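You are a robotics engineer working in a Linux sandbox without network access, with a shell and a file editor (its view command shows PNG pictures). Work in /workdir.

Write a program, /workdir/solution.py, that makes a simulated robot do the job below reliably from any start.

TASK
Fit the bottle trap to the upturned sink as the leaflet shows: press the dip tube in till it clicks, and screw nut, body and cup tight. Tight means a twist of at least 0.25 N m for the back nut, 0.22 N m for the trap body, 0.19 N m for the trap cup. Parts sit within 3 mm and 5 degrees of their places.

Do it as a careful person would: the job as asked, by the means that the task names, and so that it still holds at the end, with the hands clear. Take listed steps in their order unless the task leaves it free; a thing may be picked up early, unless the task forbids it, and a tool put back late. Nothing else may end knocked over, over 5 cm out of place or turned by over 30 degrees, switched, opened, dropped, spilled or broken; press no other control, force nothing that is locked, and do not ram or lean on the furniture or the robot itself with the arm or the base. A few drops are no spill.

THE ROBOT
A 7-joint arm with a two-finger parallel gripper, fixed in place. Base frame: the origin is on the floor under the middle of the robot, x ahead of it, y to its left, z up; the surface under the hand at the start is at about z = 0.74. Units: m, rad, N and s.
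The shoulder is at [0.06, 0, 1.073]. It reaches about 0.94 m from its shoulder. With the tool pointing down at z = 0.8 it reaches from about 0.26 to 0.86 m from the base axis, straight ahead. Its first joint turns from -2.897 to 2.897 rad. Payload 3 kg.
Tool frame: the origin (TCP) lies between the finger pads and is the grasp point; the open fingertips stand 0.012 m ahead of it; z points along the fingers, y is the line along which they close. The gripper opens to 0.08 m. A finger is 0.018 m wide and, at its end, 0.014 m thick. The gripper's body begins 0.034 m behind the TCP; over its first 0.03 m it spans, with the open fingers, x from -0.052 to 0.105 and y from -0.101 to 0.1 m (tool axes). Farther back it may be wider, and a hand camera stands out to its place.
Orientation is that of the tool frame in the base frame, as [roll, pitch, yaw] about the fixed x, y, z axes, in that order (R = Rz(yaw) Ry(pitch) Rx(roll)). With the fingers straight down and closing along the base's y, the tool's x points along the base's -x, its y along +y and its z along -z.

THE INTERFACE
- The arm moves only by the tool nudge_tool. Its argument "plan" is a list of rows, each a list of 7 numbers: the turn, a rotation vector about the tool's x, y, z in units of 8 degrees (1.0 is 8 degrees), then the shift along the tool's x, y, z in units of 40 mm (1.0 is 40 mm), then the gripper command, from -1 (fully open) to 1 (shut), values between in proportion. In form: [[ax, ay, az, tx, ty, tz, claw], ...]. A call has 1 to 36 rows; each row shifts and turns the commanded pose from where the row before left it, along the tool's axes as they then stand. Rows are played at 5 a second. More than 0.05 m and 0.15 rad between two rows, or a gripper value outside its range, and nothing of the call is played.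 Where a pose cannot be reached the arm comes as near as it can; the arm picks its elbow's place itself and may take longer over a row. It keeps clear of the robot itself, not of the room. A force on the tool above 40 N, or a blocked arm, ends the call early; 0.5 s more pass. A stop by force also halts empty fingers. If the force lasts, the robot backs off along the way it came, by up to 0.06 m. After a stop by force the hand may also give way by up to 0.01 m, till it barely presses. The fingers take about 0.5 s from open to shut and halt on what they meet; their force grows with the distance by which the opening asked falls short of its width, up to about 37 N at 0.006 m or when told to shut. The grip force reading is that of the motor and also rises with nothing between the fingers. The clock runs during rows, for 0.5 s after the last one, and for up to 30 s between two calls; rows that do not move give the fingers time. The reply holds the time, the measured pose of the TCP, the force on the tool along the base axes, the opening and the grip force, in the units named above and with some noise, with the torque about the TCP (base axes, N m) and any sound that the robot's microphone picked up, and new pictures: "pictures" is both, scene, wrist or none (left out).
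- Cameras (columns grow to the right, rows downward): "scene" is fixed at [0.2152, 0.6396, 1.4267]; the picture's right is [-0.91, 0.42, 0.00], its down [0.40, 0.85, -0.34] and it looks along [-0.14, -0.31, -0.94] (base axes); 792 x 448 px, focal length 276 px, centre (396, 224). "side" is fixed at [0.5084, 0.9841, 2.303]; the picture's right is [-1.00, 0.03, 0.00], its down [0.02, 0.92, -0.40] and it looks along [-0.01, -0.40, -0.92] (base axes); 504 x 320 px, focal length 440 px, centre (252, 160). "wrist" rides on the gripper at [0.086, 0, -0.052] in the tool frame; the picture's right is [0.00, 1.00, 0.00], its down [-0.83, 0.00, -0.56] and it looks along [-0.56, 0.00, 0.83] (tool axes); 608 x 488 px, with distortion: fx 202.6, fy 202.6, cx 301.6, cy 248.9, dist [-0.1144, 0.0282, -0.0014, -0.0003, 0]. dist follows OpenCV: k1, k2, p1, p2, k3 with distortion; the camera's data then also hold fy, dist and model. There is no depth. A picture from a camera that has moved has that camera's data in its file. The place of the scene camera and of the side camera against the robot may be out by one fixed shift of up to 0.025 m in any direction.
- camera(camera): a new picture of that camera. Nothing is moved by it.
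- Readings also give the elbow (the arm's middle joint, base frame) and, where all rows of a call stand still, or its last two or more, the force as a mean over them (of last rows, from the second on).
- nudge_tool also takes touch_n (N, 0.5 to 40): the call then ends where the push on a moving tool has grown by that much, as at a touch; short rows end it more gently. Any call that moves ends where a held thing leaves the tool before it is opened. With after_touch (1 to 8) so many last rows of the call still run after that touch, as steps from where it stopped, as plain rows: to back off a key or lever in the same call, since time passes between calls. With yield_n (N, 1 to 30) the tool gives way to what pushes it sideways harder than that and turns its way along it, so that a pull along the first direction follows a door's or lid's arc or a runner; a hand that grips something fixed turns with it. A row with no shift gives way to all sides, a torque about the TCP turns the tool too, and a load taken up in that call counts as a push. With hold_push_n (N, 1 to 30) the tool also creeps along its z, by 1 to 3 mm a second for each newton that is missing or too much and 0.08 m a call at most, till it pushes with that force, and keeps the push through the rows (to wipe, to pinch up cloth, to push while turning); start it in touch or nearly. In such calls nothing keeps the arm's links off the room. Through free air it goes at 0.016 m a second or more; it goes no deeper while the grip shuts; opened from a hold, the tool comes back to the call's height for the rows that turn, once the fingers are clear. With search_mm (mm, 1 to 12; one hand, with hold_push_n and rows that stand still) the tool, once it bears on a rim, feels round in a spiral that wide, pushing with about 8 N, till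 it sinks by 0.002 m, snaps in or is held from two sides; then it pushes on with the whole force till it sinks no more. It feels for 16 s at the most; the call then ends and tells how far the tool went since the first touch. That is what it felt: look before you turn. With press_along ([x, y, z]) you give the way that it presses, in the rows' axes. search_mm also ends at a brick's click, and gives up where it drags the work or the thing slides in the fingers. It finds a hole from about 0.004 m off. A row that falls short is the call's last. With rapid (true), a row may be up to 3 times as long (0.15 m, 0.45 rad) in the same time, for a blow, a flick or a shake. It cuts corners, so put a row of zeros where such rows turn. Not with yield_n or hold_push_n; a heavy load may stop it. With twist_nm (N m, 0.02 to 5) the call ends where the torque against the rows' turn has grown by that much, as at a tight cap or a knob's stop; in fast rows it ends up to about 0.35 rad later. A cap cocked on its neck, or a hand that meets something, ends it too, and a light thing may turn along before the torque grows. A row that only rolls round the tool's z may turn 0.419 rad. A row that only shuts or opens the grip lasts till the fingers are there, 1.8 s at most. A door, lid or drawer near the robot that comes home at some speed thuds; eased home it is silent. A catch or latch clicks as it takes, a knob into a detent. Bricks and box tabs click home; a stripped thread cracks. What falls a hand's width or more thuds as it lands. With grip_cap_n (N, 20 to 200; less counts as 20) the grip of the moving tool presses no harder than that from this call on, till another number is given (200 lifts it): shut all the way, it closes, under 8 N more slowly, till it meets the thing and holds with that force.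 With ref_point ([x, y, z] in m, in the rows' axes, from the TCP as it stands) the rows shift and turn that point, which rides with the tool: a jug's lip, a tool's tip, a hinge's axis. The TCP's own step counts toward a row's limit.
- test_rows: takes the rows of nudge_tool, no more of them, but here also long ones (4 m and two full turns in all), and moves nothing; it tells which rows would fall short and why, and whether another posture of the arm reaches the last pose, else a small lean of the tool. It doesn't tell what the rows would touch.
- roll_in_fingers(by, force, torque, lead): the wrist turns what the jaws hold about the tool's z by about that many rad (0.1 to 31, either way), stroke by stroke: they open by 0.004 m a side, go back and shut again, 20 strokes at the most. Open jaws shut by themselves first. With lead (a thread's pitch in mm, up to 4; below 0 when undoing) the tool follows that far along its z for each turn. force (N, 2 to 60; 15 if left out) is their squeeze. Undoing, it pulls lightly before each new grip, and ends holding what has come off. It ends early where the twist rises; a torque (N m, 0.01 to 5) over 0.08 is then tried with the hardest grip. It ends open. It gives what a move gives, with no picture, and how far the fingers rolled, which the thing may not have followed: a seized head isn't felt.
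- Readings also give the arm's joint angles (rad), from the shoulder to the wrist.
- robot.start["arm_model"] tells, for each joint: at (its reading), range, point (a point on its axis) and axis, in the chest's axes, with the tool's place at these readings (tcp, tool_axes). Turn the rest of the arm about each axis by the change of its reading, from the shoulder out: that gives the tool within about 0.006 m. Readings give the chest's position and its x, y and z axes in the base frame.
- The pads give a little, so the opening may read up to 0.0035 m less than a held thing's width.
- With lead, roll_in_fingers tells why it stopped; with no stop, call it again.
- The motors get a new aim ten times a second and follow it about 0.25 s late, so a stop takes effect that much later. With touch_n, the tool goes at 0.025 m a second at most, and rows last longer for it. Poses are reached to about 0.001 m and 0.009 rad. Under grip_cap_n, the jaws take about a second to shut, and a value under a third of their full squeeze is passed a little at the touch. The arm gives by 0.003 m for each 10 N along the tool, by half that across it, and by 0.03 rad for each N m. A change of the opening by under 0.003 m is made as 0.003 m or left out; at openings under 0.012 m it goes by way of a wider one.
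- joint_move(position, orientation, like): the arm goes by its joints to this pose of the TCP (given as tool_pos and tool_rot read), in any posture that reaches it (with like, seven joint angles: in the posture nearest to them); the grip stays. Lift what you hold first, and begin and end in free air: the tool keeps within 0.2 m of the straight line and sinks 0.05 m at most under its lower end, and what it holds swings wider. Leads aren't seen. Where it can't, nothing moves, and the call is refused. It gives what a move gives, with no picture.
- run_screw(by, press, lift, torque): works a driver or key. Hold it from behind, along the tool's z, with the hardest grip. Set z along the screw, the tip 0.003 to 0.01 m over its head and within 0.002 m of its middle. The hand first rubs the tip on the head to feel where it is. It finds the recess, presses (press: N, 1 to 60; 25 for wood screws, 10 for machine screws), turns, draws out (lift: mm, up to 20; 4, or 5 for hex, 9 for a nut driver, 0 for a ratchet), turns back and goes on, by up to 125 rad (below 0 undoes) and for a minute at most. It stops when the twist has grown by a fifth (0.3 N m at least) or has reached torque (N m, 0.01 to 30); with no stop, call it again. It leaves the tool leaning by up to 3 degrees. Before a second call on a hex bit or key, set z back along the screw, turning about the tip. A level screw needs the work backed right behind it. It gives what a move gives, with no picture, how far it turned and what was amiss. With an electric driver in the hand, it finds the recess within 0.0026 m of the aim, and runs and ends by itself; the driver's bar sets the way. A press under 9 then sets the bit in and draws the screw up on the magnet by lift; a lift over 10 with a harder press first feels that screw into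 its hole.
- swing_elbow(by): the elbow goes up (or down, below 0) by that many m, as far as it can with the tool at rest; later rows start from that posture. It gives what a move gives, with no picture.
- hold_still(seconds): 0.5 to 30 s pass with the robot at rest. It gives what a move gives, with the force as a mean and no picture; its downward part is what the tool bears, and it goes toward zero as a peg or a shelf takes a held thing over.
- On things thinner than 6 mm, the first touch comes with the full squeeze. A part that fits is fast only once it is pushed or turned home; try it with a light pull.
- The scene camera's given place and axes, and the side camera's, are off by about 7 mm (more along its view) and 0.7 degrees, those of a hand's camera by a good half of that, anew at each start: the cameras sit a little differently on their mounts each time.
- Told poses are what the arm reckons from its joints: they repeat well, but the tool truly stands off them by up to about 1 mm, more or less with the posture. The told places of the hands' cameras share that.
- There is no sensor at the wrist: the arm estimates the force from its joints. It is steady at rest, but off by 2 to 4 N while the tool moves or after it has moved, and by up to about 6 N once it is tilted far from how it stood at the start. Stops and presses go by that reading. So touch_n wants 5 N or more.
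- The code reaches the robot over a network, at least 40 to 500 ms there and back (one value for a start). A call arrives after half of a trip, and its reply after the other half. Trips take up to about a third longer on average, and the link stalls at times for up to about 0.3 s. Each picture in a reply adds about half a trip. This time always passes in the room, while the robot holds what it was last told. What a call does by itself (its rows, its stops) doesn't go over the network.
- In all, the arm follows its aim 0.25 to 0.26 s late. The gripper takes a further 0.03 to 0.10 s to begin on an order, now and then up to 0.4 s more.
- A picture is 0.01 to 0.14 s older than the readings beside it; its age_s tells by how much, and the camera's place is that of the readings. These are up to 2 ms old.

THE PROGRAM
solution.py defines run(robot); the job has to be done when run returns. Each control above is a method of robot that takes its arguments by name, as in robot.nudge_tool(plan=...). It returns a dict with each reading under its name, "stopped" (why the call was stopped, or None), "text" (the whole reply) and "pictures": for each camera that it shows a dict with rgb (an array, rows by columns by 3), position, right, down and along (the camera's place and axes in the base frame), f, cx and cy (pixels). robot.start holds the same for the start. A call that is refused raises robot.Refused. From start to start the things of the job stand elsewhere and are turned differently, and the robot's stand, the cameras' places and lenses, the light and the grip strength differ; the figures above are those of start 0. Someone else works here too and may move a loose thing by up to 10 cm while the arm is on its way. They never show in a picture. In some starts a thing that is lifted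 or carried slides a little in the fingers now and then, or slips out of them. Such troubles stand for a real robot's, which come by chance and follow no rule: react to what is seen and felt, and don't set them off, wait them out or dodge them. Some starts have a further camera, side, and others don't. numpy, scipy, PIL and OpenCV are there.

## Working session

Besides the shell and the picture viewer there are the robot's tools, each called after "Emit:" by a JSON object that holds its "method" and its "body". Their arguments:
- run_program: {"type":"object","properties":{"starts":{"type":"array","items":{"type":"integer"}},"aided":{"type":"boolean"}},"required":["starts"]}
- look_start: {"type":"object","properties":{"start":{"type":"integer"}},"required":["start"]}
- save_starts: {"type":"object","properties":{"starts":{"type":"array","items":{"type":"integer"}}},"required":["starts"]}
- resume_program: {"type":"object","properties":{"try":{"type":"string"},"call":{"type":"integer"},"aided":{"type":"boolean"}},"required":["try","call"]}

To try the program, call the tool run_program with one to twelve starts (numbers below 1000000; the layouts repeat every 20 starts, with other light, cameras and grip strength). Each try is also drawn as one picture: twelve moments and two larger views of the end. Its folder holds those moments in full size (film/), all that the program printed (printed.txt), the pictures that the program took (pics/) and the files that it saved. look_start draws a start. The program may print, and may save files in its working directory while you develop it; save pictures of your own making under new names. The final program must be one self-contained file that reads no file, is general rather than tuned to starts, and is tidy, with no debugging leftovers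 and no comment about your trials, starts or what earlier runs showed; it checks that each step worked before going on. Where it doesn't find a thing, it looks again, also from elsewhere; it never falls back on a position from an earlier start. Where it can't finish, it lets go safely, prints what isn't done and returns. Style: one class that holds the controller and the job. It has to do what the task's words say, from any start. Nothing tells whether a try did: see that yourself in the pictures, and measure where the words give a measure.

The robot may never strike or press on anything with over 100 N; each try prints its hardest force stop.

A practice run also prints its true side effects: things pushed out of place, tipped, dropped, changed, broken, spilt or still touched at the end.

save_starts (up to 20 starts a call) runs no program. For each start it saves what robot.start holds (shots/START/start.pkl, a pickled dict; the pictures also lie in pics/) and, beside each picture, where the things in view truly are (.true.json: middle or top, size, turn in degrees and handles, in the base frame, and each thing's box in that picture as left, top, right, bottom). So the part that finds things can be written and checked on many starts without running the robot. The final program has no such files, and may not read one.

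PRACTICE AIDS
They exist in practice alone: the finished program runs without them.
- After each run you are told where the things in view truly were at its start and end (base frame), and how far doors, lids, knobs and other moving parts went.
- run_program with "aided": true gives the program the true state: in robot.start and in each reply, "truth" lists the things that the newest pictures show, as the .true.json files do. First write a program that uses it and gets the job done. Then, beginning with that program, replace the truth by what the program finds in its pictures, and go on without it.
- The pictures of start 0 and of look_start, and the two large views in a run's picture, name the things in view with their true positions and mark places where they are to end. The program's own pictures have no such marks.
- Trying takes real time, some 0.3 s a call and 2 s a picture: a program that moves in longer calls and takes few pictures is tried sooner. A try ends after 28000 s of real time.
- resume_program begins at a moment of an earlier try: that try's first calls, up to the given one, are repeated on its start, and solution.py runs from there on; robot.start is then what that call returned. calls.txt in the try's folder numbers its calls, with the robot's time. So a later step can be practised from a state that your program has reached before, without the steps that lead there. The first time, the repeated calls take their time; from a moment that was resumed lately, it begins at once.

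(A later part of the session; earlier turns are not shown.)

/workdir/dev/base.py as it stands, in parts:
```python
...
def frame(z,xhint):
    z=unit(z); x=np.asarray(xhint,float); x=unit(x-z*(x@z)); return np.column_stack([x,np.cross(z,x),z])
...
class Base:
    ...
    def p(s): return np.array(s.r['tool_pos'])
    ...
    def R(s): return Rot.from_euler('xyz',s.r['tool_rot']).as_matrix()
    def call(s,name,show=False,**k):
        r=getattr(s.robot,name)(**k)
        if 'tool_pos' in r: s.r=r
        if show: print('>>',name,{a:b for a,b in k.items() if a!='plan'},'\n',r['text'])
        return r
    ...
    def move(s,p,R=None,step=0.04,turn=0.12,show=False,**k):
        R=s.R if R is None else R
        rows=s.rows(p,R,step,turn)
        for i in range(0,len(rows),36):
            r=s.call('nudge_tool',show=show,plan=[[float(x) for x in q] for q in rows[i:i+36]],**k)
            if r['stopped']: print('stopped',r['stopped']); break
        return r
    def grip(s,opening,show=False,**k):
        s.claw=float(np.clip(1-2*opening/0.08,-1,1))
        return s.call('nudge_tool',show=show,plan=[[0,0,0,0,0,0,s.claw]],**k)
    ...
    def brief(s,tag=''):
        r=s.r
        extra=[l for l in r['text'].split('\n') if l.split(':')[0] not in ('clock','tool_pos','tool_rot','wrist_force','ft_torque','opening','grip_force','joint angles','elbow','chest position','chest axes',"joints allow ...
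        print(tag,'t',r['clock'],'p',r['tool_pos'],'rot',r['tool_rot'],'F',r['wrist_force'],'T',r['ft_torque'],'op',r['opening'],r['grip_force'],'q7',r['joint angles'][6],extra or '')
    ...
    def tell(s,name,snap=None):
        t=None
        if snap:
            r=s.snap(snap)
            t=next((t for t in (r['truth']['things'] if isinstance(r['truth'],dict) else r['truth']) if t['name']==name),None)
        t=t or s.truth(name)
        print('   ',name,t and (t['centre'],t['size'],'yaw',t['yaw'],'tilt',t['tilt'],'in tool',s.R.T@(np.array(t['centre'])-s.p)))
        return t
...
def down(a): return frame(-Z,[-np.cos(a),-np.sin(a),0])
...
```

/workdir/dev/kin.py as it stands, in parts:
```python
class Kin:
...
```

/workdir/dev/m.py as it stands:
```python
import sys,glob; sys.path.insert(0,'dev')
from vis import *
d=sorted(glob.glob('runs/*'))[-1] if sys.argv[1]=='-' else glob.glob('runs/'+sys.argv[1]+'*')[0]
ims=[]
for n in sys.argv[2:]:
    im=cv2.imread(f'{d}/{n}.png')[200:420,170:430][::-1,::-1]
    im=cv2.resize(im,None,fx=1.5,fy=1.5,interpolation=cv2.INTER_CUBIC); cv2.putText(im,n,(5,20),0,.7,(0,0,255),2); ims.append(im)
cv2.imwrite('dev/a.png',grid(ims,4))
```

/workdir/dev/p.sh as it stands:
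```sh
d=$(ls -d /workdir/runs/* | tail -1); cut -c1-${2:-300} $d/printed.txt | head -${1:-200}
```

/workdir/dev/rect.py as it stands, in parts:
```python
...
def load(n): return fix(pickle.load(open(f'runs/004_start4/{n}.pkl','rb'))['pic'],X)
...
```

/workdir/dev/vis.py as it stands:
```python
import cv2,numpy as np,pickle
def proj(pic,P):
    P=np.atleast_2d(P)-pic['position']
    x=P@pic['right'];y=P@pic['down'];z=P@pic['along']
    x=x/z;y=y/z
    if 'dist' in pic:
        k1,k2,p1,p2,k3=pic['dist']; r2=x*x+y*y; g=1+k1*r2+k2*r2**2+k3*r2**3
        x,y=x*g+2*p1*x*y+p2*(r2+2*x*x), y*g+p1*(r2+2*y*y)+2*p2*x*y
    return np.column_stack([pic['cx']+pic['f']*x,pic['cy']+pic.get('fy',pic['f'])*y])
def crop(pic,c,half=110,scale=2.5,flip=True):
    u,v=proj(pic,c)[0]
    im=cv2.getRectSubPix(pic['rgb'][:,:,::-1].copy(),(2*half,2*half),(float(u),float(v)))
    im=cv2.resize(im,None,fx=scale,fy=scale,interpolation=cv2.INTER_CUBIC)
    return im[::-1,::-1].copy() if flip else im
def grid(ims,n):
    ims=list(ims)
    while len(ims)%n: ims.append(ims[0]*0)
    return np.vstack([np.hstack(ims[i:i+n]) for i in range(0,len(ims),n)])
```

Emit:
{"method": "resume_program", "body": {"try": "013_start13", "call": 231, "aided": true}}

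```text
start 13: the program ran to its end; ended at 348 s after 32 calls; force stops 0; side effects: tr body is still touched; picture: runs/014_start13/film.png
truly, at the start (base frame, m): upturned steel sink middle [0.441, 0.226, 0.807], turned -72.0 degrees; rubber seal middle [0.265, 0.466, 0.762], turned -38.0 degrees; plastic washer middle [0.179, 0.534, 0.762], turned -38.0 degrees; stepped gasket middle [0.155, 0.464, 0.757], turned 29.0 degrees; back nut middle [0.346, 0.503, 0.759], turned 29.0 degrees; trap body middle [0.7, 0.087, 0.777], turned -141.0 degrees; dip tube middle [0.61, 0.051, 0.765], turned -96.0 degrees; trap cup middle [0.855, 0.025, 0.778], turned -68.0 degrees; parts board middle [0.213, 0.488, 0.75], turned -38.0 degrees
truly, at the end (base frame, m): upturned steel sink middle [0.429, 0.227, 0.807], turned -76.0 degrees; rubber seal middle [0.429, 0.227, 0.83], turned -54.0 degrees; stepped gasket middle [0.428, 0.228, 0.875], turned 32.0 degrees; back nut middle [0.429, 0.227, 0.844], turned 1.0 degrees; trap body middle [0.417, 0.23, 0.926], turned 169.0 degrees; dip tube middle [0.61, 0.046, 0.764], turned -96.0 degrees; trap cup middle [0.855, 0.025, 0.778], turned -68.0 degrees; leaflet middle [0.675, 0.516, 0.873], turned -40.0 degrees; parts board middle [0.704, 0.039, 0.761], turned -45.0 degrees; parts board middle [0.213, 0.488, 0.75], turned -38.0 degrees
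8.3 p [0.4288, 0.2274, 0.8941] rot [3.14, -0.002, -2.618] F [-1.4, -0.4, 7.8] T [-0.06, 0.11, 0.06] op 0.0243 0.3 q7 0.026 
    stepped gasket ([0.429, 0.228, 0.876], [0.04, 0.04, 0.011], 'yaw', 32.0, 'tilt', 0, 'in tool', array([-0.0005,  0.0004,  0.0181]))
    stepped gasket ([0.429, 0.228, 0.876], [0.04, 0.04, 0.011], 'yaw', 32.0, 'tilt', 0, 'in tool', array([-0.0007,  0.0012,  0.0452]))
    trap body ([0.687, 0.09, 0.8], [0.084, 0.057, 0.096], 'yaw', 170.0, 'tilt', 0, 'in tool', array([0.012 , 0.0024, 0.0918]))
at t 336.9 p [0.6996, 0.0863, 0.8478] rot [-3.14, 0.003, -3.142] F [-1.1, 1.2, 0.5] T [-0.05, -0.01, 0.11] op 0.0701 0.0 q7 0.038 
grip t 338.4 p [0.7006, 0.0864, 0.8492] rot [-3.138, -0.005, -3.141] F [-0.3, 0.2, 3.0] T [-0.06, 0.13, 0.04] op 0.0448 27.0 q7 0.04 ['mean force: [-0.4, 0.28, 2.04]']
    trap body ([0.687, 0.089, 0.8], [0.084, 0.057, 0.096], 'yaw', 169.0, 'tilt', 0, 'in tool', array([0.0134, 0.0028, 0.0493]))
    trap body ([0.416, 0.23, 0.94], [0.084, 0.057, 0.096], 'yaw', 169.0, 'tilt', 1, 'in tool', array([0.0133, 0.0027, 0.0492]))
stopped stopped in row 18: the force on the tool changed by as much as was asked; the commanded pose now lies on the row's line, as far along as the tool got
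on t 347.3 p [0.4299, 0.227, 0.975] rot [3.134, 0.002, -3.142] F [-0.4, 0.2, 1.5] T [-0.06, 0.14, 0.11] op 0.0448 27.2 q7 0.541 ["stopped in row 18: the force on the tool changed by as much as was asked; the commanded pose now lies on the row's line, as far along as the tool got"]
    trap body ([0.417, 0.23, 0.926], [0.084, 0.057, 0.096], 'yaw', 169.0, 'tilt', 1, 'in tool', array([0.013 , 0.0026, 0.049 ]))
    stepped gasket ([0.428, 0.228, 0.875], [0.04, 0.04, 0.011], 'yaw', 32.0, 'tilt', 8, 'in tool', array([0.0021, 0.0002, 0.1   ]))
    upturned steel sink ([0.429, 0.227, 0.807], [0.26, 0.26, 0.134], 'yaw', -76.0, 'tilt', 0, 'in tool', array([ 0.0012, -0.0013,  0.168 ]))
clock: 347.3
tool_pos: [0.4299, 0.227, 0.975]
tool_rot: [3.134, 0.002, -3.142]
wrist_force: [-0.4, 0.2, 1.5]
ft_torque: [-0.06, 0.14, 0.11]
opening: 0.0448
grip_force: 27.2
joint angles: [0.539, -0.201, 0.009, 2.571, 0.01, 0.766, 0.541]
elbow: [0.0749, 0.0099, 1.3989]
joints allow a turn about the tool's z of: [1.571, -4.363]
chest position: [0.0001, 0.0001, 1.073]
chest axes: [[1.0, 0.0, 0.0], [0.0, 1.0, 0.0], [0.0, 0.0, 1.0]]
stopped in row 18: the force on the tool changed by as much as was asked; the commanded pose now lies on the row's line, as far along as the tool got
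```

```bash
cd /workdir; sh dev/p.sh 24 330; python3 dev/m.py - g0 g1 g2 b0 b1 b2 b3; cat runs/014_start13/calls.txt | tail -35
```

```text
ik [ 0.6109 -0.2365 -0.0594  2.5483 -0.0188  0.8296  0.0422] 0.0
got [0.578, -0.237, -0.026, 2.546, -0.007, 0.833, 0.035]
    stepped gasket ([0.428, 0.228, 0.878], [0.04, 0.04, 0.011], 'yaw', 32.0, 'tilt', 0, 'in tool', array([0.0003, 0.0021, 0.0307]))
stopped stopped in row 8: the force on the tool changed by as much as was asked; the commanded pose now lies on the row's line, as far along as the tool got
on t 325.2 p [0.4286, 0.2271, 0.8957] rot [3.14, -0.003, -2.62] F [0.5, -0.4, 0.4] T [0.07, 0.23, 0.01] op 0.0243 0.2 q7 0.028 ["stopped in row 8: the force on the tool changed by as much as was asked; the commanded pose now lies on the row's line, as far along as the tool got"]
    stepped gasket ([0.428, 0.228, 0.878], [0.04, 0.04, 0.011], 'yaw', 32.0, 'tilt', 0, 'in tool', array([0.    , 0.0011, 0.0177]))
press t 326.2 p [0.4285, 0.2272, 0.8956] rot [-3.138, 0.005, -2.62] F [-0.3, -0.5, 3.1] T [0.04, 0.16, 0.01] op 0.0243 0.3 q7 0.038 
    stepped gasket ([0.428, 0.228, 0.877], [0.04, 0.04, 0.011], 'yaw', 32.0, 'tilt', 0, 'in tool', array([0.0001, 0.001 , 0.0186]))
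press t 327.2 p [0.4288, 0.2273, 0.8954] rot [3.14, -0.003, -2.611] F [-0.7, -0.6, 5.5] T [-0.09, 0.21, 0.01] op 0.0243 0.0 q7 0.019 
    stepped gasket ([0.429, 0.228, 0.877], [0.04, 0.04, 0.011], 'yaw', 32.0, 'tilt', 0, 'in tool', array([-0.0006,  0.0005,  0.0184]))
press t 328.3 p [0.4288, 0.2274, 0.8941] rot [3.14, -0.002, -2.618] F [-1.4, -0.4, 7.8] T [-0.06, 0.11, 0.06] op 0.0243 0.3 q7 0.026 
    stepped gasket ([0.429, 0.228, 0.876], [0.04, 0.04, 0.011], 'yaw', 32.0, 'tilt', 0, 'in tool', array([-0.0005,  0.0004,  0.0181]))
    stepped gasket ([0.429, 0.228, 0.876], [0.04, 0.04, 0.011], 'yaw', 32.0, 'tilt', 0, 'in tool', array([-0.0007,  0.0012,  0.0452]))
    trap body ([0.687, 0.09, 0.8], [0.084, 0.057, 0.096], 'yaw', 170.0, 'tilt', 0, 'in tool', array([0.012 , 0.0024, 0.0918]))
at t 336.9 p [0.6996, 0.0863, 0.8478] rot [-3.14, 0.003, -3.142] F [-1.1, 1.2, 0.5] T [-0.05, -0.01, 0.11] op 0.0701 0.0 q7 0.038 
grip t 338.4 p [0.7006, 0.0864, 0.8492] rot [-3.138, -0.005, -3.141] F [-0.3, 0.2, 3.0] T [-0.06, 0.13, 0.04] op 0.0448 27.0 q7 0.04 ['mean force: [-0.4, 0.28, 2.04]']
    trap body ([0.687, 0.089, 0.8], [0.084, 0.057, 0.096], 'yaw', 169.0, 'tilt', 0, 'in tool', array([0.0134, 0.0028, 0.0493]))
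    trap body ([0.416, 0.23, 0.94], [0.084, 0.057, 0.096], 'yaw', 169.0, 'tilt', 1, 'in tool', array([0.0133, 0.0027, 0.0492]))
stopped stopped in row 18: the force on the tool changed by as much as was asked; the commanded pose now lies on the row's line, as far along as the tool got
on t 347.3 p [0.4299, 0.227, 0.975] rot [3.134, 0.002, -3.142] F [-0.4, 0.2, 1.5] T [-0.06, 0.14, 0.11] op 0.0448 27.2 q7 0.541 ["stopped in row 18: the force on the tool changed by as much as was asked; the commanded pose now lies on the row's line, as far along as the tool got"]
    trap body ([0.417, 0.23, 0.926], [0.084, 0.057, 0.096], 'yaw', 169.0, 'tilt', 1, 'in tool', array([0.013 , 0.0026, 0.049 ]))
    stepped gasket ([0.428, 0.228, 0.875], [0.04, 0.04, 0.011], 'yaw', 32.0, 'tilt', 8, 'in tool', array([0.0021, 0.0002, 0.1   ]))
    upturned steel sink ([0.429, 0.227, 0.807], [0.26, 0.26, 0.134], 'yaw', -76.0, 'tilt', 0, 'in tool', array([ 0.0012, -0.0013,  0.168 ]))
clock: 347.3
229 314.0 s nudge_tool
230 314.1 s camera
231 315.1 s nudge_tool
232 318.9 s joint_move
233 320.1 s nudge_tool
234 321.2 s nudge_tool
235 321.3 s camera
236 322.2 s nudge_tool
237 323.0 s nudge_tool
238 325.2 s nudge_tool
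239 325.2 s camera
240 326.2 s nudge_tool
241 326.3 s camera
242 327.2 s nudge_tool
243 327.3 s camera
244 328.3 s nudge_tool
245 328.3 s camera
246 329.1 s nudge_tool
247 329.1 s camera
248 330.3 s nudge_tool
249 331.2 s nudge_tool
250 333.3 s nudge_tool
251 334.5 s nudge_tool
252 334.5 s camera
253 336.9 s nudge_tool
254 338.4 s nudge_tool
255 338.4 s camera
256 340.0 s nudge_tool
257 342.1 s nudge_tool
258 343.1 s nudge_tool
259 343.1 s camera
260 347.3 s nudge_tool
261 347.4 s camera
262 347.4 s camera
263 347.5 s camera
```

View /workdir/dev/a.png

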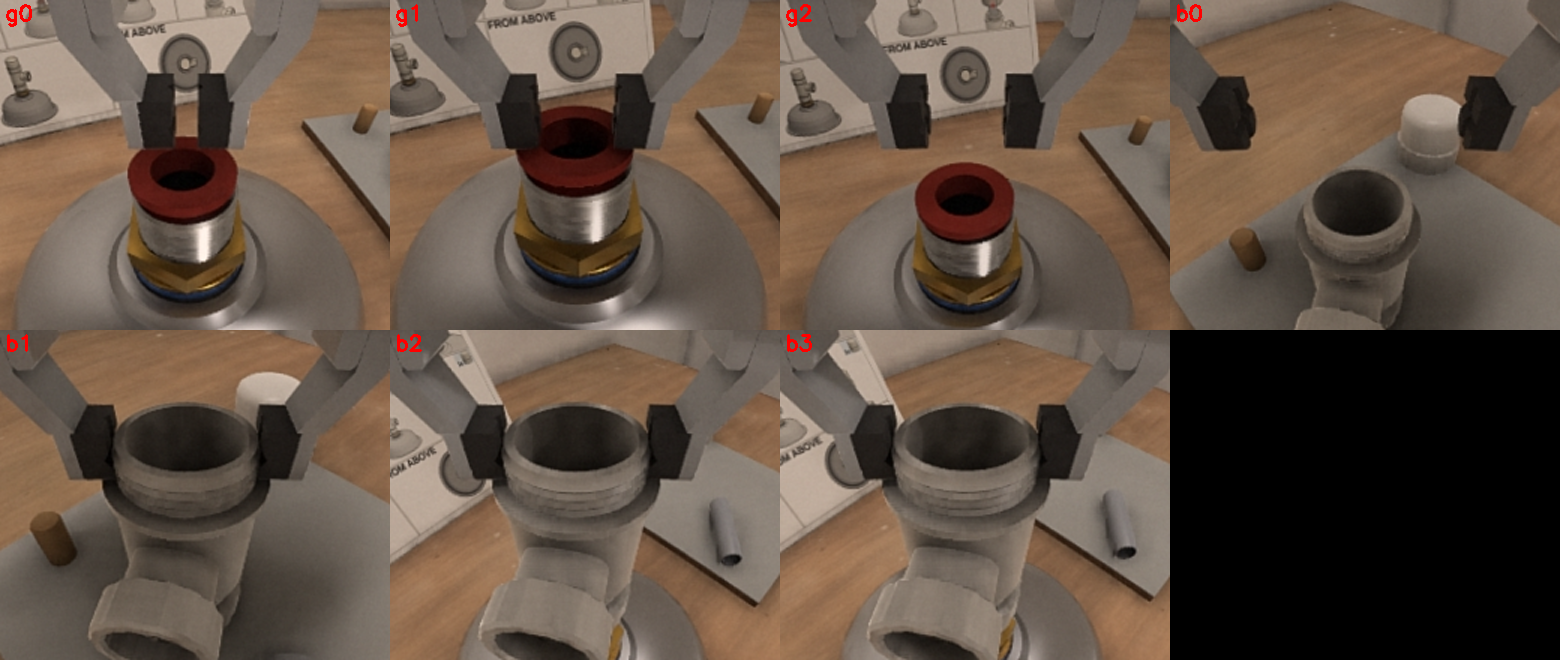

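```bash
cd /workdir; cat > dev/e12.py <<'EOF'
def run(robot):
    b=Base(robot); k=Kin(robot.start); b.claw=1-2*0.024/0.08
    sink=np.array([0.429,0.227,0.874]); R=down(np.radians(30))
    for f in (8,12,16,20,25):
        b.call('nudge_tool',plan=[[0,0,0,0,0,0,b.claw]]*6,hold_push_n=f); b.brief('press'); b.tell('stepped gasket')
    b.move(sink+[0,0,0.05],R); b.tell('stepped gasket','g2')
    b.move(sink+[0,0,0.12],R); b.grip(0.07)
    c=np.array([0.700,0.087,0.752]); R=down(np.radians(0))
    b.move(c+[0,0,0.25],R);b.move(c+[0,0,0.14],R); b.tell('trap body','b0')
    b.move(c+[0,0,0.0965],R,step=0.005); b.brief('at'); b.grip(0); b.brief('grip'); b.tell('trap body','b1')
    b.move(c+[0,0,0.26],R); b.move(sink+[0,0,0.14],R); b.move(sink+[0,0,0.115],R); t=b.tell('trap body','b2')
    y=np.radians(t['yaw']); o=np.array(t['centre'])-0.0135*np.array([np.cos(y),np.sin(y),0]); print(o)
    s=np.array(b.tell('stepped gasket')['centre'])
    d=s-o; d[2]=0
    b.move(b.p+d,R);b.tell('trap body')
    b.move(b.p-[0,0,0.045],R,step=0.001,touch_n=5); b.brief('on'); b.tell('trap body','b3'); b.tell('stepped gasket'); b.tell('upturned steel sink')
    b.call('nudge_tool',plan=[[0,0,0,0,0,0,b.claw]]*6,hold_push_n=8); b.brief('press'); b.tell('trap body','b4'); b.tell('stepped gasket')
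EOF
cat dev/base.py dev/kin.py dev/e12.py > solution.py
```

```text
(no output)
```

Emit:
{"method": "resume_program", "body": {"try": "014_start13", "call": 239, "aided": true}}

```text
start 13: the program ran to its end; ended at 357 s after 34 calls; force stops 0; side effects: tr body is still touched; picture: runs/015_start13/film.png
truly, at the start (base frame, m): upturned steel sink middle [0.441, 0.226, 0.807], turned -72.0 degrees; rubber seal middle [0.265, 0.466, 0.762], turned -38.0 degrees; plastic washer middle [0.179, 0.534, 0.762], turned -38.0 degrees; stepped gasket middle [0.155, 0.464, 0.757], turned 29.0 degrees; back nut middle [0.346, 0.503, 0.759], turned 29.0 degrees; trap body middle [0.7, 0.087, 0.777], turned -141.0 degrees; dip tube middle [0.61, 0.051, 0.765], turned -96.0 degrees; trap cup middle [0.855, 0.025, 0.778], turned -68.0 degrees; parts board middle [0.213, 0.488, 0.75], turned -38.0 degrees
truly, at the end (base frame, m): upturned steel sink middle [0.429, 0.228, 0.807], turned -76.0 degrees; rubber seal middle [0.429, 0.227, 0.83], turned -54.0 degrees; stepped gasket middle [0.429, 0.228, 0.872], turned 32.0 degrees; back nut middle [0.429, 0.228, 0.844], turned 1.0 degrees; trap body middle [0.415, 0.23, 0.926], turned 170.0 degrees; dip tube middle [0.61, 0.046, 0.764], turned -96.0 degrees; trap cup middle [0.855, 0.025, 0.778], turned -68.0 degrees; leaflet middle [0.675, 0.516, 0.873], turned -40.0 degrees; parts board middle [0.704, 0.039, 0.761], turned -45.0 degrees; parts board middle [0.213, 0.488, 0.75], turned -38.0 degrees
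 gasket ([0.429, 0.228, 0.872], [0.04, 0.04, 0.011], 'yaw', 32.0, 'tilt', 0, 'in tool', array([0.0001, 0.0005, 0.0184]))
    stepped gasket ([0.429, 0.228, 0.872], [0.04, 0.04, 0.011], 'yaw', 32.0, 'tilt', 0, 'in tool', array([-0.0017,  0.0005,  0.0412]))
    trap body ([0.687, 0.09, 0.8], [0.084, 0.057, 0.096], 'yaw', 170.0, 'tilt', 0, 'in tool', array([0.0124, 0.0028, 0.0917]))
at t 343.4 p [0.7003, 0.0866, 0.8486] rot [-3.14, 0.005, 3.138] F [0.8, 0.4, 0.4] T [-0.02, 0.13, 0.0] op 0.0701 0.0 q7 0.045 
grip t 344.9 p [0.7003, 0.087, 0.8488] rot [3.142, 0.005, -3.136] F [0.3, -0.1, 0.8] T [-0.08, 0.09, -0.04] op 0.0451 26.6 q7 0.037 ['mean force: [0.36, 0.14, 0.84]']
    trap body ([0.687, 0.089, 0.8], [0.084, 0.057, 0.096], 'yaw', 170.0, 'tilt', 0, 'in tool', array([0.0135, 0.0021, 0.0487]))
    trap body ([0.416, 0.229, 0.94], [0.084, 0.057, 0.096], 'yaw', 170.0, 'tilt', 0, 'in tool', array([0.0133, 0.0021, 0.0489]))
[0.4293 0.2267 0.94  ]
    stepped gasket ([0.429, 0.228, 0.872], [0.04, 0.04, 0.011], 'yaw', 32.0, 'tilt', 0, 'in tool', array([0.0005, 0.0007, 0.1169]))
    trap body ([0.415, 0.23, 0.94], [0.084, 0.057, 0.096], 'yaw', 170.0, 'tilt', 1, 'in tool', array([0.0139, 0.0026, 0.0487]))
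stopped stopped in row 17: the force on the tool changed by as much as was asked; the commanded pose now lies on the row's line, as far along as the tool got
on t 354.5 p [0.4291, 0.2281, 0.975] rot [-3.138, -0.007, -3.138] F [-0.9, 0.0, 1.3] T [0.08, 0.01, 0.02] op 0.0451 26.9 q7 0.545 ["stopped in row 17: the force on the tool changed by as much as was asked; the commanded pose now lies on the row's line, as far along as the tool got"]
    trap body ([0.415, 0.23, 0.926], [0.084, 0.057, 0.096], 'yaw', 170.0, 'tilt', 1, 'in tool', array([0.0137, 0.0021, 0.0491]))
    stepped gasket ([0.429, 0.228, 0.872], [0.04, 0.04, 0.011], 'yaw', 32.0, 'tilt', 0, 'in tool', array([-0.0006,  0.0003,  0.103 ]))
    upturned steel sink ([0.429, 0.228, 0.807], [0.26, 0.26, 0.134], 'yaw', -76.0, 'tilt', 0, 'in tool', array([-0.0011,  0.0005,  0.168 ]))
press t 356.5 p [0.4292, 0.2281, 0.9749] rot [-3.138, -0.005, -3.138] F [-2.6, -1.0, 7.8] T [0.05, 0.06, 0.01] op 0.0451 26.8 q7 0.545 ['mean force: [-2.37, -0.85, 6.69]']
    trap body ([0.415, 0.23, 0.926], [0.084, 0.057, 0.096], 'yaw', 170.0, 'tilt', 1, 'in tool', array([0.0139, 0.0021, 0.049 ]))
    stepped gasket ([0.429, 0.228, 0.872], [0.04, 0.04, 0.011], 'yaw', 32.0, 'tilt', 0, 'in tool', array([-0.0003,  0.0003,  0.1029]))
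```

```bash
cd /workdir; sh dev/p.sh 40 230; python3 dev/m.py - g2 b2 b3 b4; cat runs/015_start13/calls.txt | tail -3
```

```text
press t 327.0 p [0.4289, 0.2274, 0.8943] rot [3.14, -0.002, -2.62] F [-2.4, -1.7, 8.2] T [-0.04, 0.16, 0.05] op 0.0243 0.1 q7 0.028 ['mean force: [-1.35, -1.02, 6.72]']
    stepped gasket ([0.429, 0.228, 0.876], [0.04, 0.04, 0.011], 'yaw', 32.0, 'tilt', 0, 'in tool', array([-0.0004,  0.0004,  0.0183]))
press t 328.8 p [0.4293, 0.2275, 0.8934] rot [3.14, -0.002, -2.62] F [-3.5, -2.4, 11.9] T [-0.02, 0.11, 0.1] op 0.0243 0.1 q7 0.026 ['mean force: [-3.44, -2.32, 11.52]']
    stepped gasket ([0.429, 0.228, 0.875], [0.04, 0.04, 0.011], 'yaw', 32.0, 'tilt', 0, 'in tool', array([-0.    ,  0.0006,  0.0184]))
press t 330.7 p [0.4293, 0.2276, 0.8908] rot [3.14, 0.002, -2.62] F [-1.9, -2.9, 14.0] T [-0.04, 0.03, 0.04] op 0.0243 0.1 q7 0.03 ['mean force: [-2.57, -3.26, 13.66]']
    stepped gasket ([0.429, 0.228, 0.873], [0.04, 0.04, 0.011], 'yaw', 32.0, 'tilt', 0, 'in tool', array([0.0001, 0.0005, 0.0178]))
press t 332.5 p [0.4293, 0.2276, 0.8904] rot [3.141, 0.002, -2.622] F [-4.2, -4.5, 20.9] T [-0.11, 0.05, 0.07] op 0.0243 0.1 q7 0.033 ['mean force: [-3.83, -4.2, 19.64]']
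    stepped gasket ([0.429, 0.228, 0.872], [0.04, 0.04, 0.011], 'yaw', 32.0, 'tilt', 0, 'in tool', array([0.0001, 0.0005, 0.0184]))
press t 334.3 p [0.4293, 0.2276, 0.8904] rot [3.141, 0.002, -2.622] F [-5.6, -5.4, 25.8] T [-0.13, 0.1, 0.09] op 0.0243 0.1 q7 0.033 ['mean force: [-5.36, -5.18, 24.72]']
    stepped gasket ([0.429, 0.228, 0.872], [0.04, 0.04, 0.011], 'yaw', 32.0, 'tilt', 0, 'in tool', array([0.0001, 0.0005, 0.0184]))
    stepped gasket ([0.429, 0.228, 0.872], [0.04, 0.04, 0.011], 'yaw', 32.0, 'tilt', 0, 'in tool', array([-0.0017,  0.0005,  0.0412]))
    trap body ([0.687, 0.09, 0.8], [0.084, 0.057, 0.096], 'yaw', 170.0, 'tilt', 0, 'in tool', array([0.0124, 0.0028, 0.0917]))
at t 343.4 p [0.7003, 0.0866, 0.8486] rot [-3.14, 0.005, 3.138] F [0.8, 0.4, 0.4] T [-0.02, 0.13, 0.0] op 0.0701 0.0 q7 0.045 
grip t 344.9 p [0.7003, 0.087, 0.8488] rot [3.142, 0.005, -3.136] F [0.3, -0.1, 0.8] T [-0.08, 0.09, -0.04] op 0.0451 26.6 q7 0.037 ['mean force: [0.36, 0.14, 0.84]']
    trap body ([0.687, 0.089, 0.8], [0.084, 0.057, 0.096], 'yaw', 170.0, 'tilt', 0, 'in tool', array([0.0135, 0.0021, 0.0487]))
    trap body ([0.416, 0.229, 0.94], [0.084, 0.057, 0.096], 'yaw', 170.0, 'tilt', 0, 'in tool', array([0.0133, 0.0021, 0.0489]))
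[0.4293 0.2267 0.94  ]
    stepped gasket ([0.429, 0.228, 0.872], [0.04, 0.04, 0.011], 'yaw', 32.0, 'tilt', 0, 'in tool', array([0.0005, 0.0007, 0.1169]))
    trap body ([0.415, 0.23, 0.94], [0.084, 0.057, 0.096], 'yaw', 170.0, 'tilt', 1, 'in tool', array([0.0139, 0.0026, 0.0487]))
stopped stopped in row 17: the force on the tool changed by as much as was asked; the commanded pose now lies on the row's line, as far along as the tool got
on t 354.5 p [0.4291, 0.2281, 0.975] rot [-3.138, -0.007, -3.138] F [-0.9, 0.0, 1.3] T [0.08, 0.01, 0.02] op 0.0451 26.9 q7 0.545 ["stopped in row 17: the force on the tool changed by as much as was asked; the commanded pose now l
    trap body ([0.415, 0.23, 0.926], [0.084, 0.057, 0.096], 'yaw', 170.0, 'tilt', 1, 'in tool', array([0.0137, 0.0021, 0.0491]))
    stepped gasket ([0.429, 0.228, 0.872], [0.04, 0.04, 0.011], 'yaw', 32.0, 'tilt', 0, 'in tool', array([-0.0006,  0.0003,  0.103 ]))
    upturned steel sink ([0.429, 0.228, 0.807], [0.26, 0.26, 0.134], 'yaw', -76.0, 'tilt', 0, 'in tool', array([-0.0011,  0.0005,  0.168 ]))
press t 356.5 p [0.4292, 0.2281, 0.9749] rot [-3.138, -0.005, -3.138] F [-2.6, -1.0, 7.8] T [0.05, 0.06, 0.01] op 0.0451 26.8 q7 0.545 ['mean force: [-2.37, -0.85, 6.69]']
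    trap body ([0.415, 0.23, 0.926], [0.084, 0.057, 0.096], 'yaw', 170.0, 'tilt', 1, 'in tool', array([0.0139, 0.0021, 0.049 ]))
    stepped gasket ([0.429, 0.228, 0.872], [0.04, 0.04, 0.011], 'yaw', 32.0, 'tilt', 0, 'in tool', array([-0.0003,  0.0003,  0.1029]))
271 356.5 s nudge_tool
272 356.6 s camera
273 356.6 s camera
```

```bash
cd /workdir; cat > dev/e13.py <<'EOF'
def run(robot):
    b=Base(robot); k=Kin(robot.start); b.claw=1; name='trap body'
    def T():
        t={t['name']:t for t in robot.camera(camera='scene')['truth']}; return [(n,t[n]['centre'],t[n]['yaw'],t[n]['tilt']) for n in (name,'upturned steel sink') if n in t]
    for i in range(6):
        r=b.call('nudge_tool',plan=[[0,0,0.15/8*57.3,0,0,0,1]]*1+[[0,0,0,0,0,0,1]]*2,hold_push_n=8); b.brief('turn'); print(T())
    b.tell(name,'b1')
    b.call('nudge_tool',plan=[[0,0,0,0,0,0,1]]*5,hold_push_n=10,search_mm=3,show=True); print(T())
    b.tell(name,'b2')
EOF
cat dev/base.py dev/kin.py dev/e13.py > solution.py; python3 - <<'EOF'
import sys; sys.path.insert(0,'dev')
from vis import *
ims=[]
for i in range(6):
    d=pickle.load(open(f'runs/004_start4/body{i}.pkl','rb')); t=[t for t in d['truth'] if t['name']=='trap body'][0]
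    ims.append(crop(d['pic'],t['centre'],100,2.6))
cv2.imwrite('dev/b.png',grid(ims,3))
EOF
```

```text
(no output)
```

Emit:
{"method": "resume_program", "body": {"try": "015_start13", "call": 273, "aided": true}}

```text
start 13: the program ran to its end; ended at 369 s after 16 calls; force stops 0; side effects: tr body is still touched; picture: runs/016_start13/film.png
truly, at the start (base frame, m): upturned steel sink middle [0.441, 0.226, 0.807], turned -72.0 degrees; rubber seal middle [0.265, 0.466, 0.762], turned -38.0 degrees; plastic washer middle [0.179, 0.534, 0.762], turned -38.0 degrees; stepped gasket middle [0.155, 0.464, 0.757], turned 29.0 degrees; back nut middle [0.346, 0.503, 0.759], turned 29.0 degrees; trap body middle [0.7, 0.087, 0.777], turned -141.0 degrees; dip tube middle [0.61, 0.051, 0.765], turned -96.0 degrees; trap cup middle [0.855, 0.025, 0.778], turned -68.0 degrees; parts board middle [0.213, 0.488, 0.75], turned -38.0 degrees
truly, at the end (base frame, m): upturned steel sink middle [0.43, 0.227, 0.807], turned -77.0 degrees; rubber seal middle [0.43, 0.227, 0.83], turned -55.0 degrees; plastic washer middle [0.429, 0.227, 0.835], turned -83.0 degrees; back nut middle [0.43, 0.227, 0.844], turned 1.0 degrees; trap body middle [0.424, 0.24, 0.918], turned 114.0 degrees; dip tube middle [0.61, 0.046, 0.764], turned -96.0 degrees; trap cup middle [0.855, 0.025, 0.778], turned -68.0 degrees; leaflet middle [0.675, 0.516, 0.873], turned -40.0 degrees; parts board middle [0.704, 0.039, 0.761], turned -45.0 degrees; parts board middle [0.213, 0.488, 0.75], turned -38.0 degrees
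 1), ('upturned steel sink', [0.429, 0.228, 0.807], -76.0, 0)]
turn t 359.1 p [0.4287, 0.2282, 0.9691] rot [-3.136, -0.002, 2.848] F [-0.1, 1.0, -0.3] T [-0.17, 0.08, 0.07] op 0.0448 27.5 q7 0.84 ['mean force: [-0.44, 1.08, -0.12]']
[('trap body', [0.416, 0.234, 0.92], 153.0, 0), ('upturned steel sink', [0.429, 0.228, 0.807], -76.0, 0)]
turn t 360.3 p [0.4289, 0.2278, 0.9667] rot [-3.138, 0.0, 2.693] F [-3.5, -1.3, 7.0] T [-0.13, 0.08, 0.04] op 0.0448 26.9 q7 0.99 ['mean force: [-3.2, -1.6, 6.6]']
[('trap body', [0.418, 0.236, 0.918], 144.0, 0), ('upturned steel sink', [0.429, 0.227, 0.807], -76.0, 0)]
turn t 361.5 p [0.4289, 0.2279, 0.9667] rot [-3.138, 0.0, 2.543] F [-3.0, -1.7, 7.7] T [-0.09, 0.09, 0.02] op 0.0448 26.9 q7 1.136 ['mean force: [-2.92, -1.65, 7.86]']
[('trap body', [0.419, 0.237, 0.918], 135.0, 0), ('upturned steel sink', [0.429, 0.227, 0.807], -76.0, 0)]
turn t 362.7 p [0.429, 0.2279, 0.9666] rot [-3.136, 0.0, 2.397] F [-2.3, 0.0, 6.6] T [-0.14, 0.2, 0.02] op 0.0448 27.1 q7 1.281 ['mean force: [-2.36, -0.29, 6.65]']
[('trap body', [0.421, 0.238, 0.918], 127.0, 0), ('upturned steel sink', [0.429, 0.227, 0.807], -76.0, 0)]
turn t 364.0 p [0.429, 0.2279, 0.9666] rot [-3.136, 0.0, 2.244] F [-2.9, -1.9, 7.4] T [-0.04, 0.17, 0.09] op 0.0448 27.1 q7 1.428 ['mean force: [-2.97, -1.82, 7.39]']
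[('trap body', [0.422, 0.24, 0.918], 118.0, 0), ('upturned steel sink', [0.429, 0.227, 0.807], -76.0, 0)]
    trap body ([0.422, 0.24, 0.918], [0.084, 0.057, 0.096], 'yaw', 118.0, 'tilt', 0, 'in tool', array([0.0138, 0.0023, 0.0486]))
>> nudge_tool {'hold_push_n': 10, 'search_mm': 3} 
 clock: 369.1
tool_pos: [0.4296, 0.2283, 0.9665]
tool_rot: [-3.14, 0.002, 2.236]
wrist_force: [3.1, 3.8, -3.0]
mean force: [-1.78, -0.25, 7.83]
ft_torque: [-0.15, 0.09, 0.01]
opening: 0.0445
grip_force: 25.9
joint angles: [0.429, -0.182, 0.126, 2.573, 0.031, 0.75, 1.438]
elbow: [0.0772, 0.019, 1.3988]
joints allow a turn about the tool's z of: [0.698, -5.236]
the tool went since the first touch: [0.0005, 0.0006, -0.0003]
chest position: [0.0003, 0.0002, 1.073]
chest axes: [[1.0, 0.0, -0.0001], [0.0, 1.0, -0.0001], [0.0001, 0.0001, 1.0]]
stopped in row 5: it sank and bears again, or is held from two sides; the commanded pose is now the measured one
[('trap body', [0.424, 0.24, 0.918], 114.0, 0), ('upturned steel sink', [0.43, 0.227, 0.807], -77.0, 0)]
    trap body ([0.424, 0.24, 0.918], [0.084, 0.057, 0.096], 'yaw', 114.0, 'tilt', 0, 'in tool', array([0.0128, 0.0029, 0.0485]))
```

View /workdir/dev/b.png

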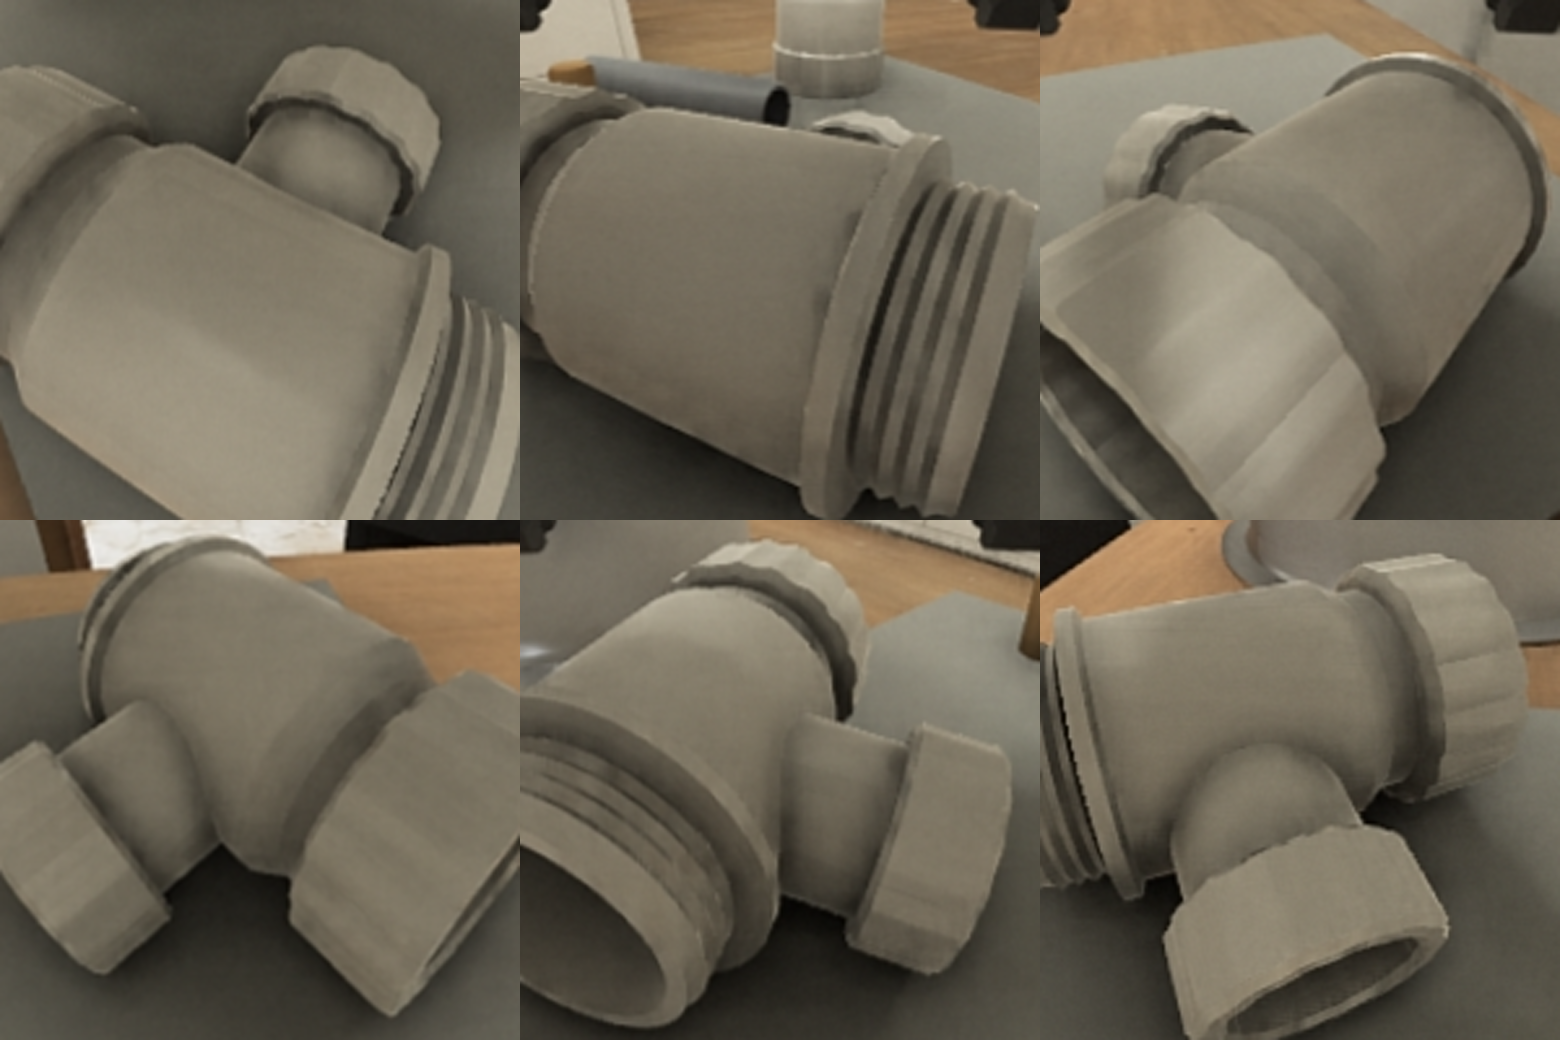

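```bash
cd /workdir; sh dev/p.sh 3 230; cat > dev/e13.py <<'EOF'
def run(robot):
    b=Base(robot); k=Kin(robot.start); b.claw=1; name='trap body'
    def T():
        t={t['name']:t for t in robot.camera(camera='scene')['truth']}; return [(t[n]['centre'],t[n]['yaw'],t[n]['tilt']) for n in (name,'upturned steel sink') if n in t]
    c=b.p.copy()
    for i in range(12):
        z=b.p[2]
        b.grip(0.058); b.move([c[0],c[1],z],down(np.radians(30+170)),turn=0.14) if 0 else None
        back=b.r['joint angles'][6]-(-2.0); n=int(np.ceil(back/0.41))
        b.call('nudge_tool',plan=[[0,0,-back/n/np.radians(8),0,0,0,b.claw]]*n); b.move([c[0],c[1],z],frame(-Z,b.R[:,0])); b.grip(0); b.brief('grip')
        r=b.call('nudge_tool',plan=[[0,0,0,0,0,0,1]]*3+[[0,0,1.0,0,0,0,1]]*25,hold_push_n=10,twist_nm=0.35); b.brief('turn'); print(T())
        if r['stopped']: break
    for i in range(8):
        r=b.call('nudge_tool',plan=[[0,0,0.2,0,0,0,1]]*1+[[0,0,0,0,0,0,1]]*3,hold_push_n=14); print(r['tool_rot'][2],r['ft_torque'][2],T(),r.get('sound'))
        if r['ft_torque'][2]>0.55: break
    b.grip(0.06); b.move(b.p+[0,0,0.05]); b.tell(name,'b2')
EOF
cat dev/base.py dev/kin.py dev/e13.py > solution.py; cat runs/016_start13/calls.txt | tail -8
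```

```text
turn t 357.8 p [0.4297, 0.2294, 0.9752] rot [3.137, 0.002, 2.995] F [-0.4, 2.6, 6.6] T [-0.01, -0.08, -0.02] op 0.0451 26.6 q7 0.689 ['mean force: [-0.51, 3.35, 6.16]']
[('trap body', [0.416, 0.234, 0.926], 161.0, 1), ('upturned steel sink', [0.429, 0.228, 0.807], -76.0, 0)]
turn t 359.1 p [0.4287, 0.2282, 0.9691] rot [-3.136, -0.002, 2.848] F [-0.1, 1.0, -0.3] T [-0.17, 0.08, 0.07] op 0.0448 27.5 q7 0.84 ['mean force: [-0.44, 1.08, -0.12]']
282 362.7 s nudge_tool
283 362.8 s camera
284 364.0 s nudge_tool
285 364.0 s camera
286 364.1 s camera
287 369.1 s nudge_tool
288 369.2 s camera
289 369.3 s camera
```

Emit:
{"method": "resume_program", "body": {"try": "016_start13", "call": 286, "aided": true}}

```text
start 13: the program ran to its end; ended at 480 s after 67 calls; force stops 0; side effects: none; picture: runs/017_start13/film.png
truly, at the start (base frame, m): upturned steel sink middle [0.441, 0.226, 0.807], turned -72.0 degrees; rubber seal middle [0.265, 0.466, 0.762], turned -38.0 degrees; plastic washer middle [0.179, 0.534, 0.762], turned -38.0 degrees; stepped gasket middle [0.155, 0.464, 0.757], turned 29.0 degrees; back nut middle [0.346, 0.503, 0.759], turned 29.0 degrees; trap body middle [0.7, 0.087, 0.777], turned -141.0 degrees; dip tube middle [0.61, 0.051, 0.765], turned -96.0 degrees; trap cup middle [0.855, 0.025, 0.778], turned -68.0 degrees; parts board middle [0.213, 0.488, 0.75], turned -38.0 degrees
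truly, at the end (base frame, m): upturned steel sink middle [0.429, 0.228, 0.807], turned -76.0 degrees; rubber seal middle [0.429, 0.227, 0.83], turned -54.0 degrees; plastic washer middle [0.428, 0.228, 0.835], turned -83.0 degrees; back nut middle [0.429, 0.228, 0.844], turned 1.0 degrees; trap body middle [0.417, 0.234, 0.909], turned 153.0 degrees; dip tube middle [0.61, 0.046, 0.764], turned -96.0 degrees; trap cup middle [0.855, 0.025, 0.778], turned -68.0 degrees; leaflet middle [0.675, 0.516, 0.873], turned -40.0 degrees; parts board middle [0.704, 0.039, 0.761], turned -45.0 degrees; parts board middle [0.213, 0.488, 0.75], turned -38.0 degrees
7.3 q7 1.487 
[([0.437, 0.239, 0.913], 55.0, 0), ([0.429, 0.228, 0.807], -76.0, 0)]
grip t 426.0 p [0.4291, 0.228, 0.9605] rot [-3.135, 0.0, -0.656] F [-0.3, 0.4, 0.6] T [-0.01, -0.01, -0.01] op 0.0458 27.2 q7 -1.939 ['mean force: [-0.34, 0.28, 0.71]']
turn t 432.1 p [0.4295, 0.2273, 0.9592] rot [3.138, 0.0, 2.14] F [0.4, -1.4, 9.1] T [-0.06, 0.27, -0.07] op 0.0458 27.4 q7 1.487 
[([0.418, 0.22, 0.912], -144.0, 0), ([0.429, 0.228, 0.807], -76.0, 0)]
grip t 438.2 p [0.4292, 0.2278, 0.9591] rot [3.14, -0.004, -0.658] F [3.5, 1.0, 0.6] T [-0.1, 0.18, -0.12] op 0.0445 27.2 q7 -1.932 ['mean force: [2.61, 1.19, 0.66]']
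turn t 446.0 p [0.4291, 0.228, 0.9578] rot [3.138, 0.0, 2.138] F [-2.3, -1.0, 9.9] T [-0.05, 0.22, 0.04] op 0.0445 27.0 q7 1.489 
[([0.442, 0.232, 0.91], 18.0, 0), ([0.429, 0.228, 0.807], -76.0, 0)]
grip t 452.1 p [0.4288, 0.2279, 0.958] rot [-3.141, 0.0, -0.66] F [-1.8, 0.6, 0.4] T [-0.07, -0.12, -0.08] op 0.0458 26.7 q7 -1.939 ['mean force: [-1.64, 0.75, 0.44]']
turn t 458.3 p [0.4295, 0.2276, 0.9566] rot [3.138, 0.004, 2.136] F [-1.4, -3.0, 11.9] T [0.0, 0.14, -0.11] op 0.0458 26.9 q7 1.492 
[([0.415, 0.228, 0.909], 179.0, 0), ([0.429, 0.228, 0.807], -76.0, 0)]
grip t 464.3 p [0.429, 0.2281, 0.9563] rot [-3.138, 0.002, -0.658] F [-0.5, 0.8, 0.8] T [0.06, 0.02, -0.18] op 0.0454 27.1 q7 -1.946 ['mean force: [-0.29, 1.15, 0.93]']
turn t 466.2 p [0.4294, 0.2276, 0.9558] rot [-3.14, 0.0, -1.021] F [0.0, 0.6, 0.1] T [-0.13, 0.09, -0.1] op 0.0451 26.2 q7 -1.585 ['stopped in row 7: the torque grew by the amount asked; the commanded pose is now the measured one']
[([0.416, 0.232, 0.909], 162.0, 0), ([0.429, 0.228, 0.807], -76.0, 0)]
-1.045 0.1 [([0.416, 0.232, 0.909], 162.0, 0), ([0.429, 0.228, 0.807], -76.0, 0)] None
-1.064 0.11 [([0.416, 0.232, 0.909], 162.0, 0), ([0.429, 0.228, 0.807], -76.0, 0)] None
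-1.091 0.13 [([0.416, 0.232, 0.909], 160.0, 0), ([0.429, 0.228, 0.807], -76.0, 0)] None
-1.117 0.19 [([0.416, 0.233, 0.909], 159.0, 0), ([0.429, 0.228, 0.807], -76.0, 0)] None
-1.145 0.22 [([0.416, 0.233, 0.909], 157.0, 0), ([0.429, 0.228, 0.807], -76.0, 0)] None
-1.175 0.23 [([0.416, 0.233, 0.909], 156.0, 0), ([0.429, 0.228, 0.807], -76.0, 0)] None
-1.204 0.24 [([0.417, 0.234, 0.909], 154.0, 0), ([0.429, 0.228, 0.807], -76.0, 0)] None
-1.231 0.31 [([0.417, 0.234, 0.909], 153.0, 0), ([0.429, 0.228, 0.807], -76.0, 0)] None
    trap body ([0.417, 0.234, 0.909], [0.084, 0.057, 0.096], 'yaw', 153.0, 'tilt', 0, 'in tool', array([-0.0094,  0.0096,  0.0911]))
```

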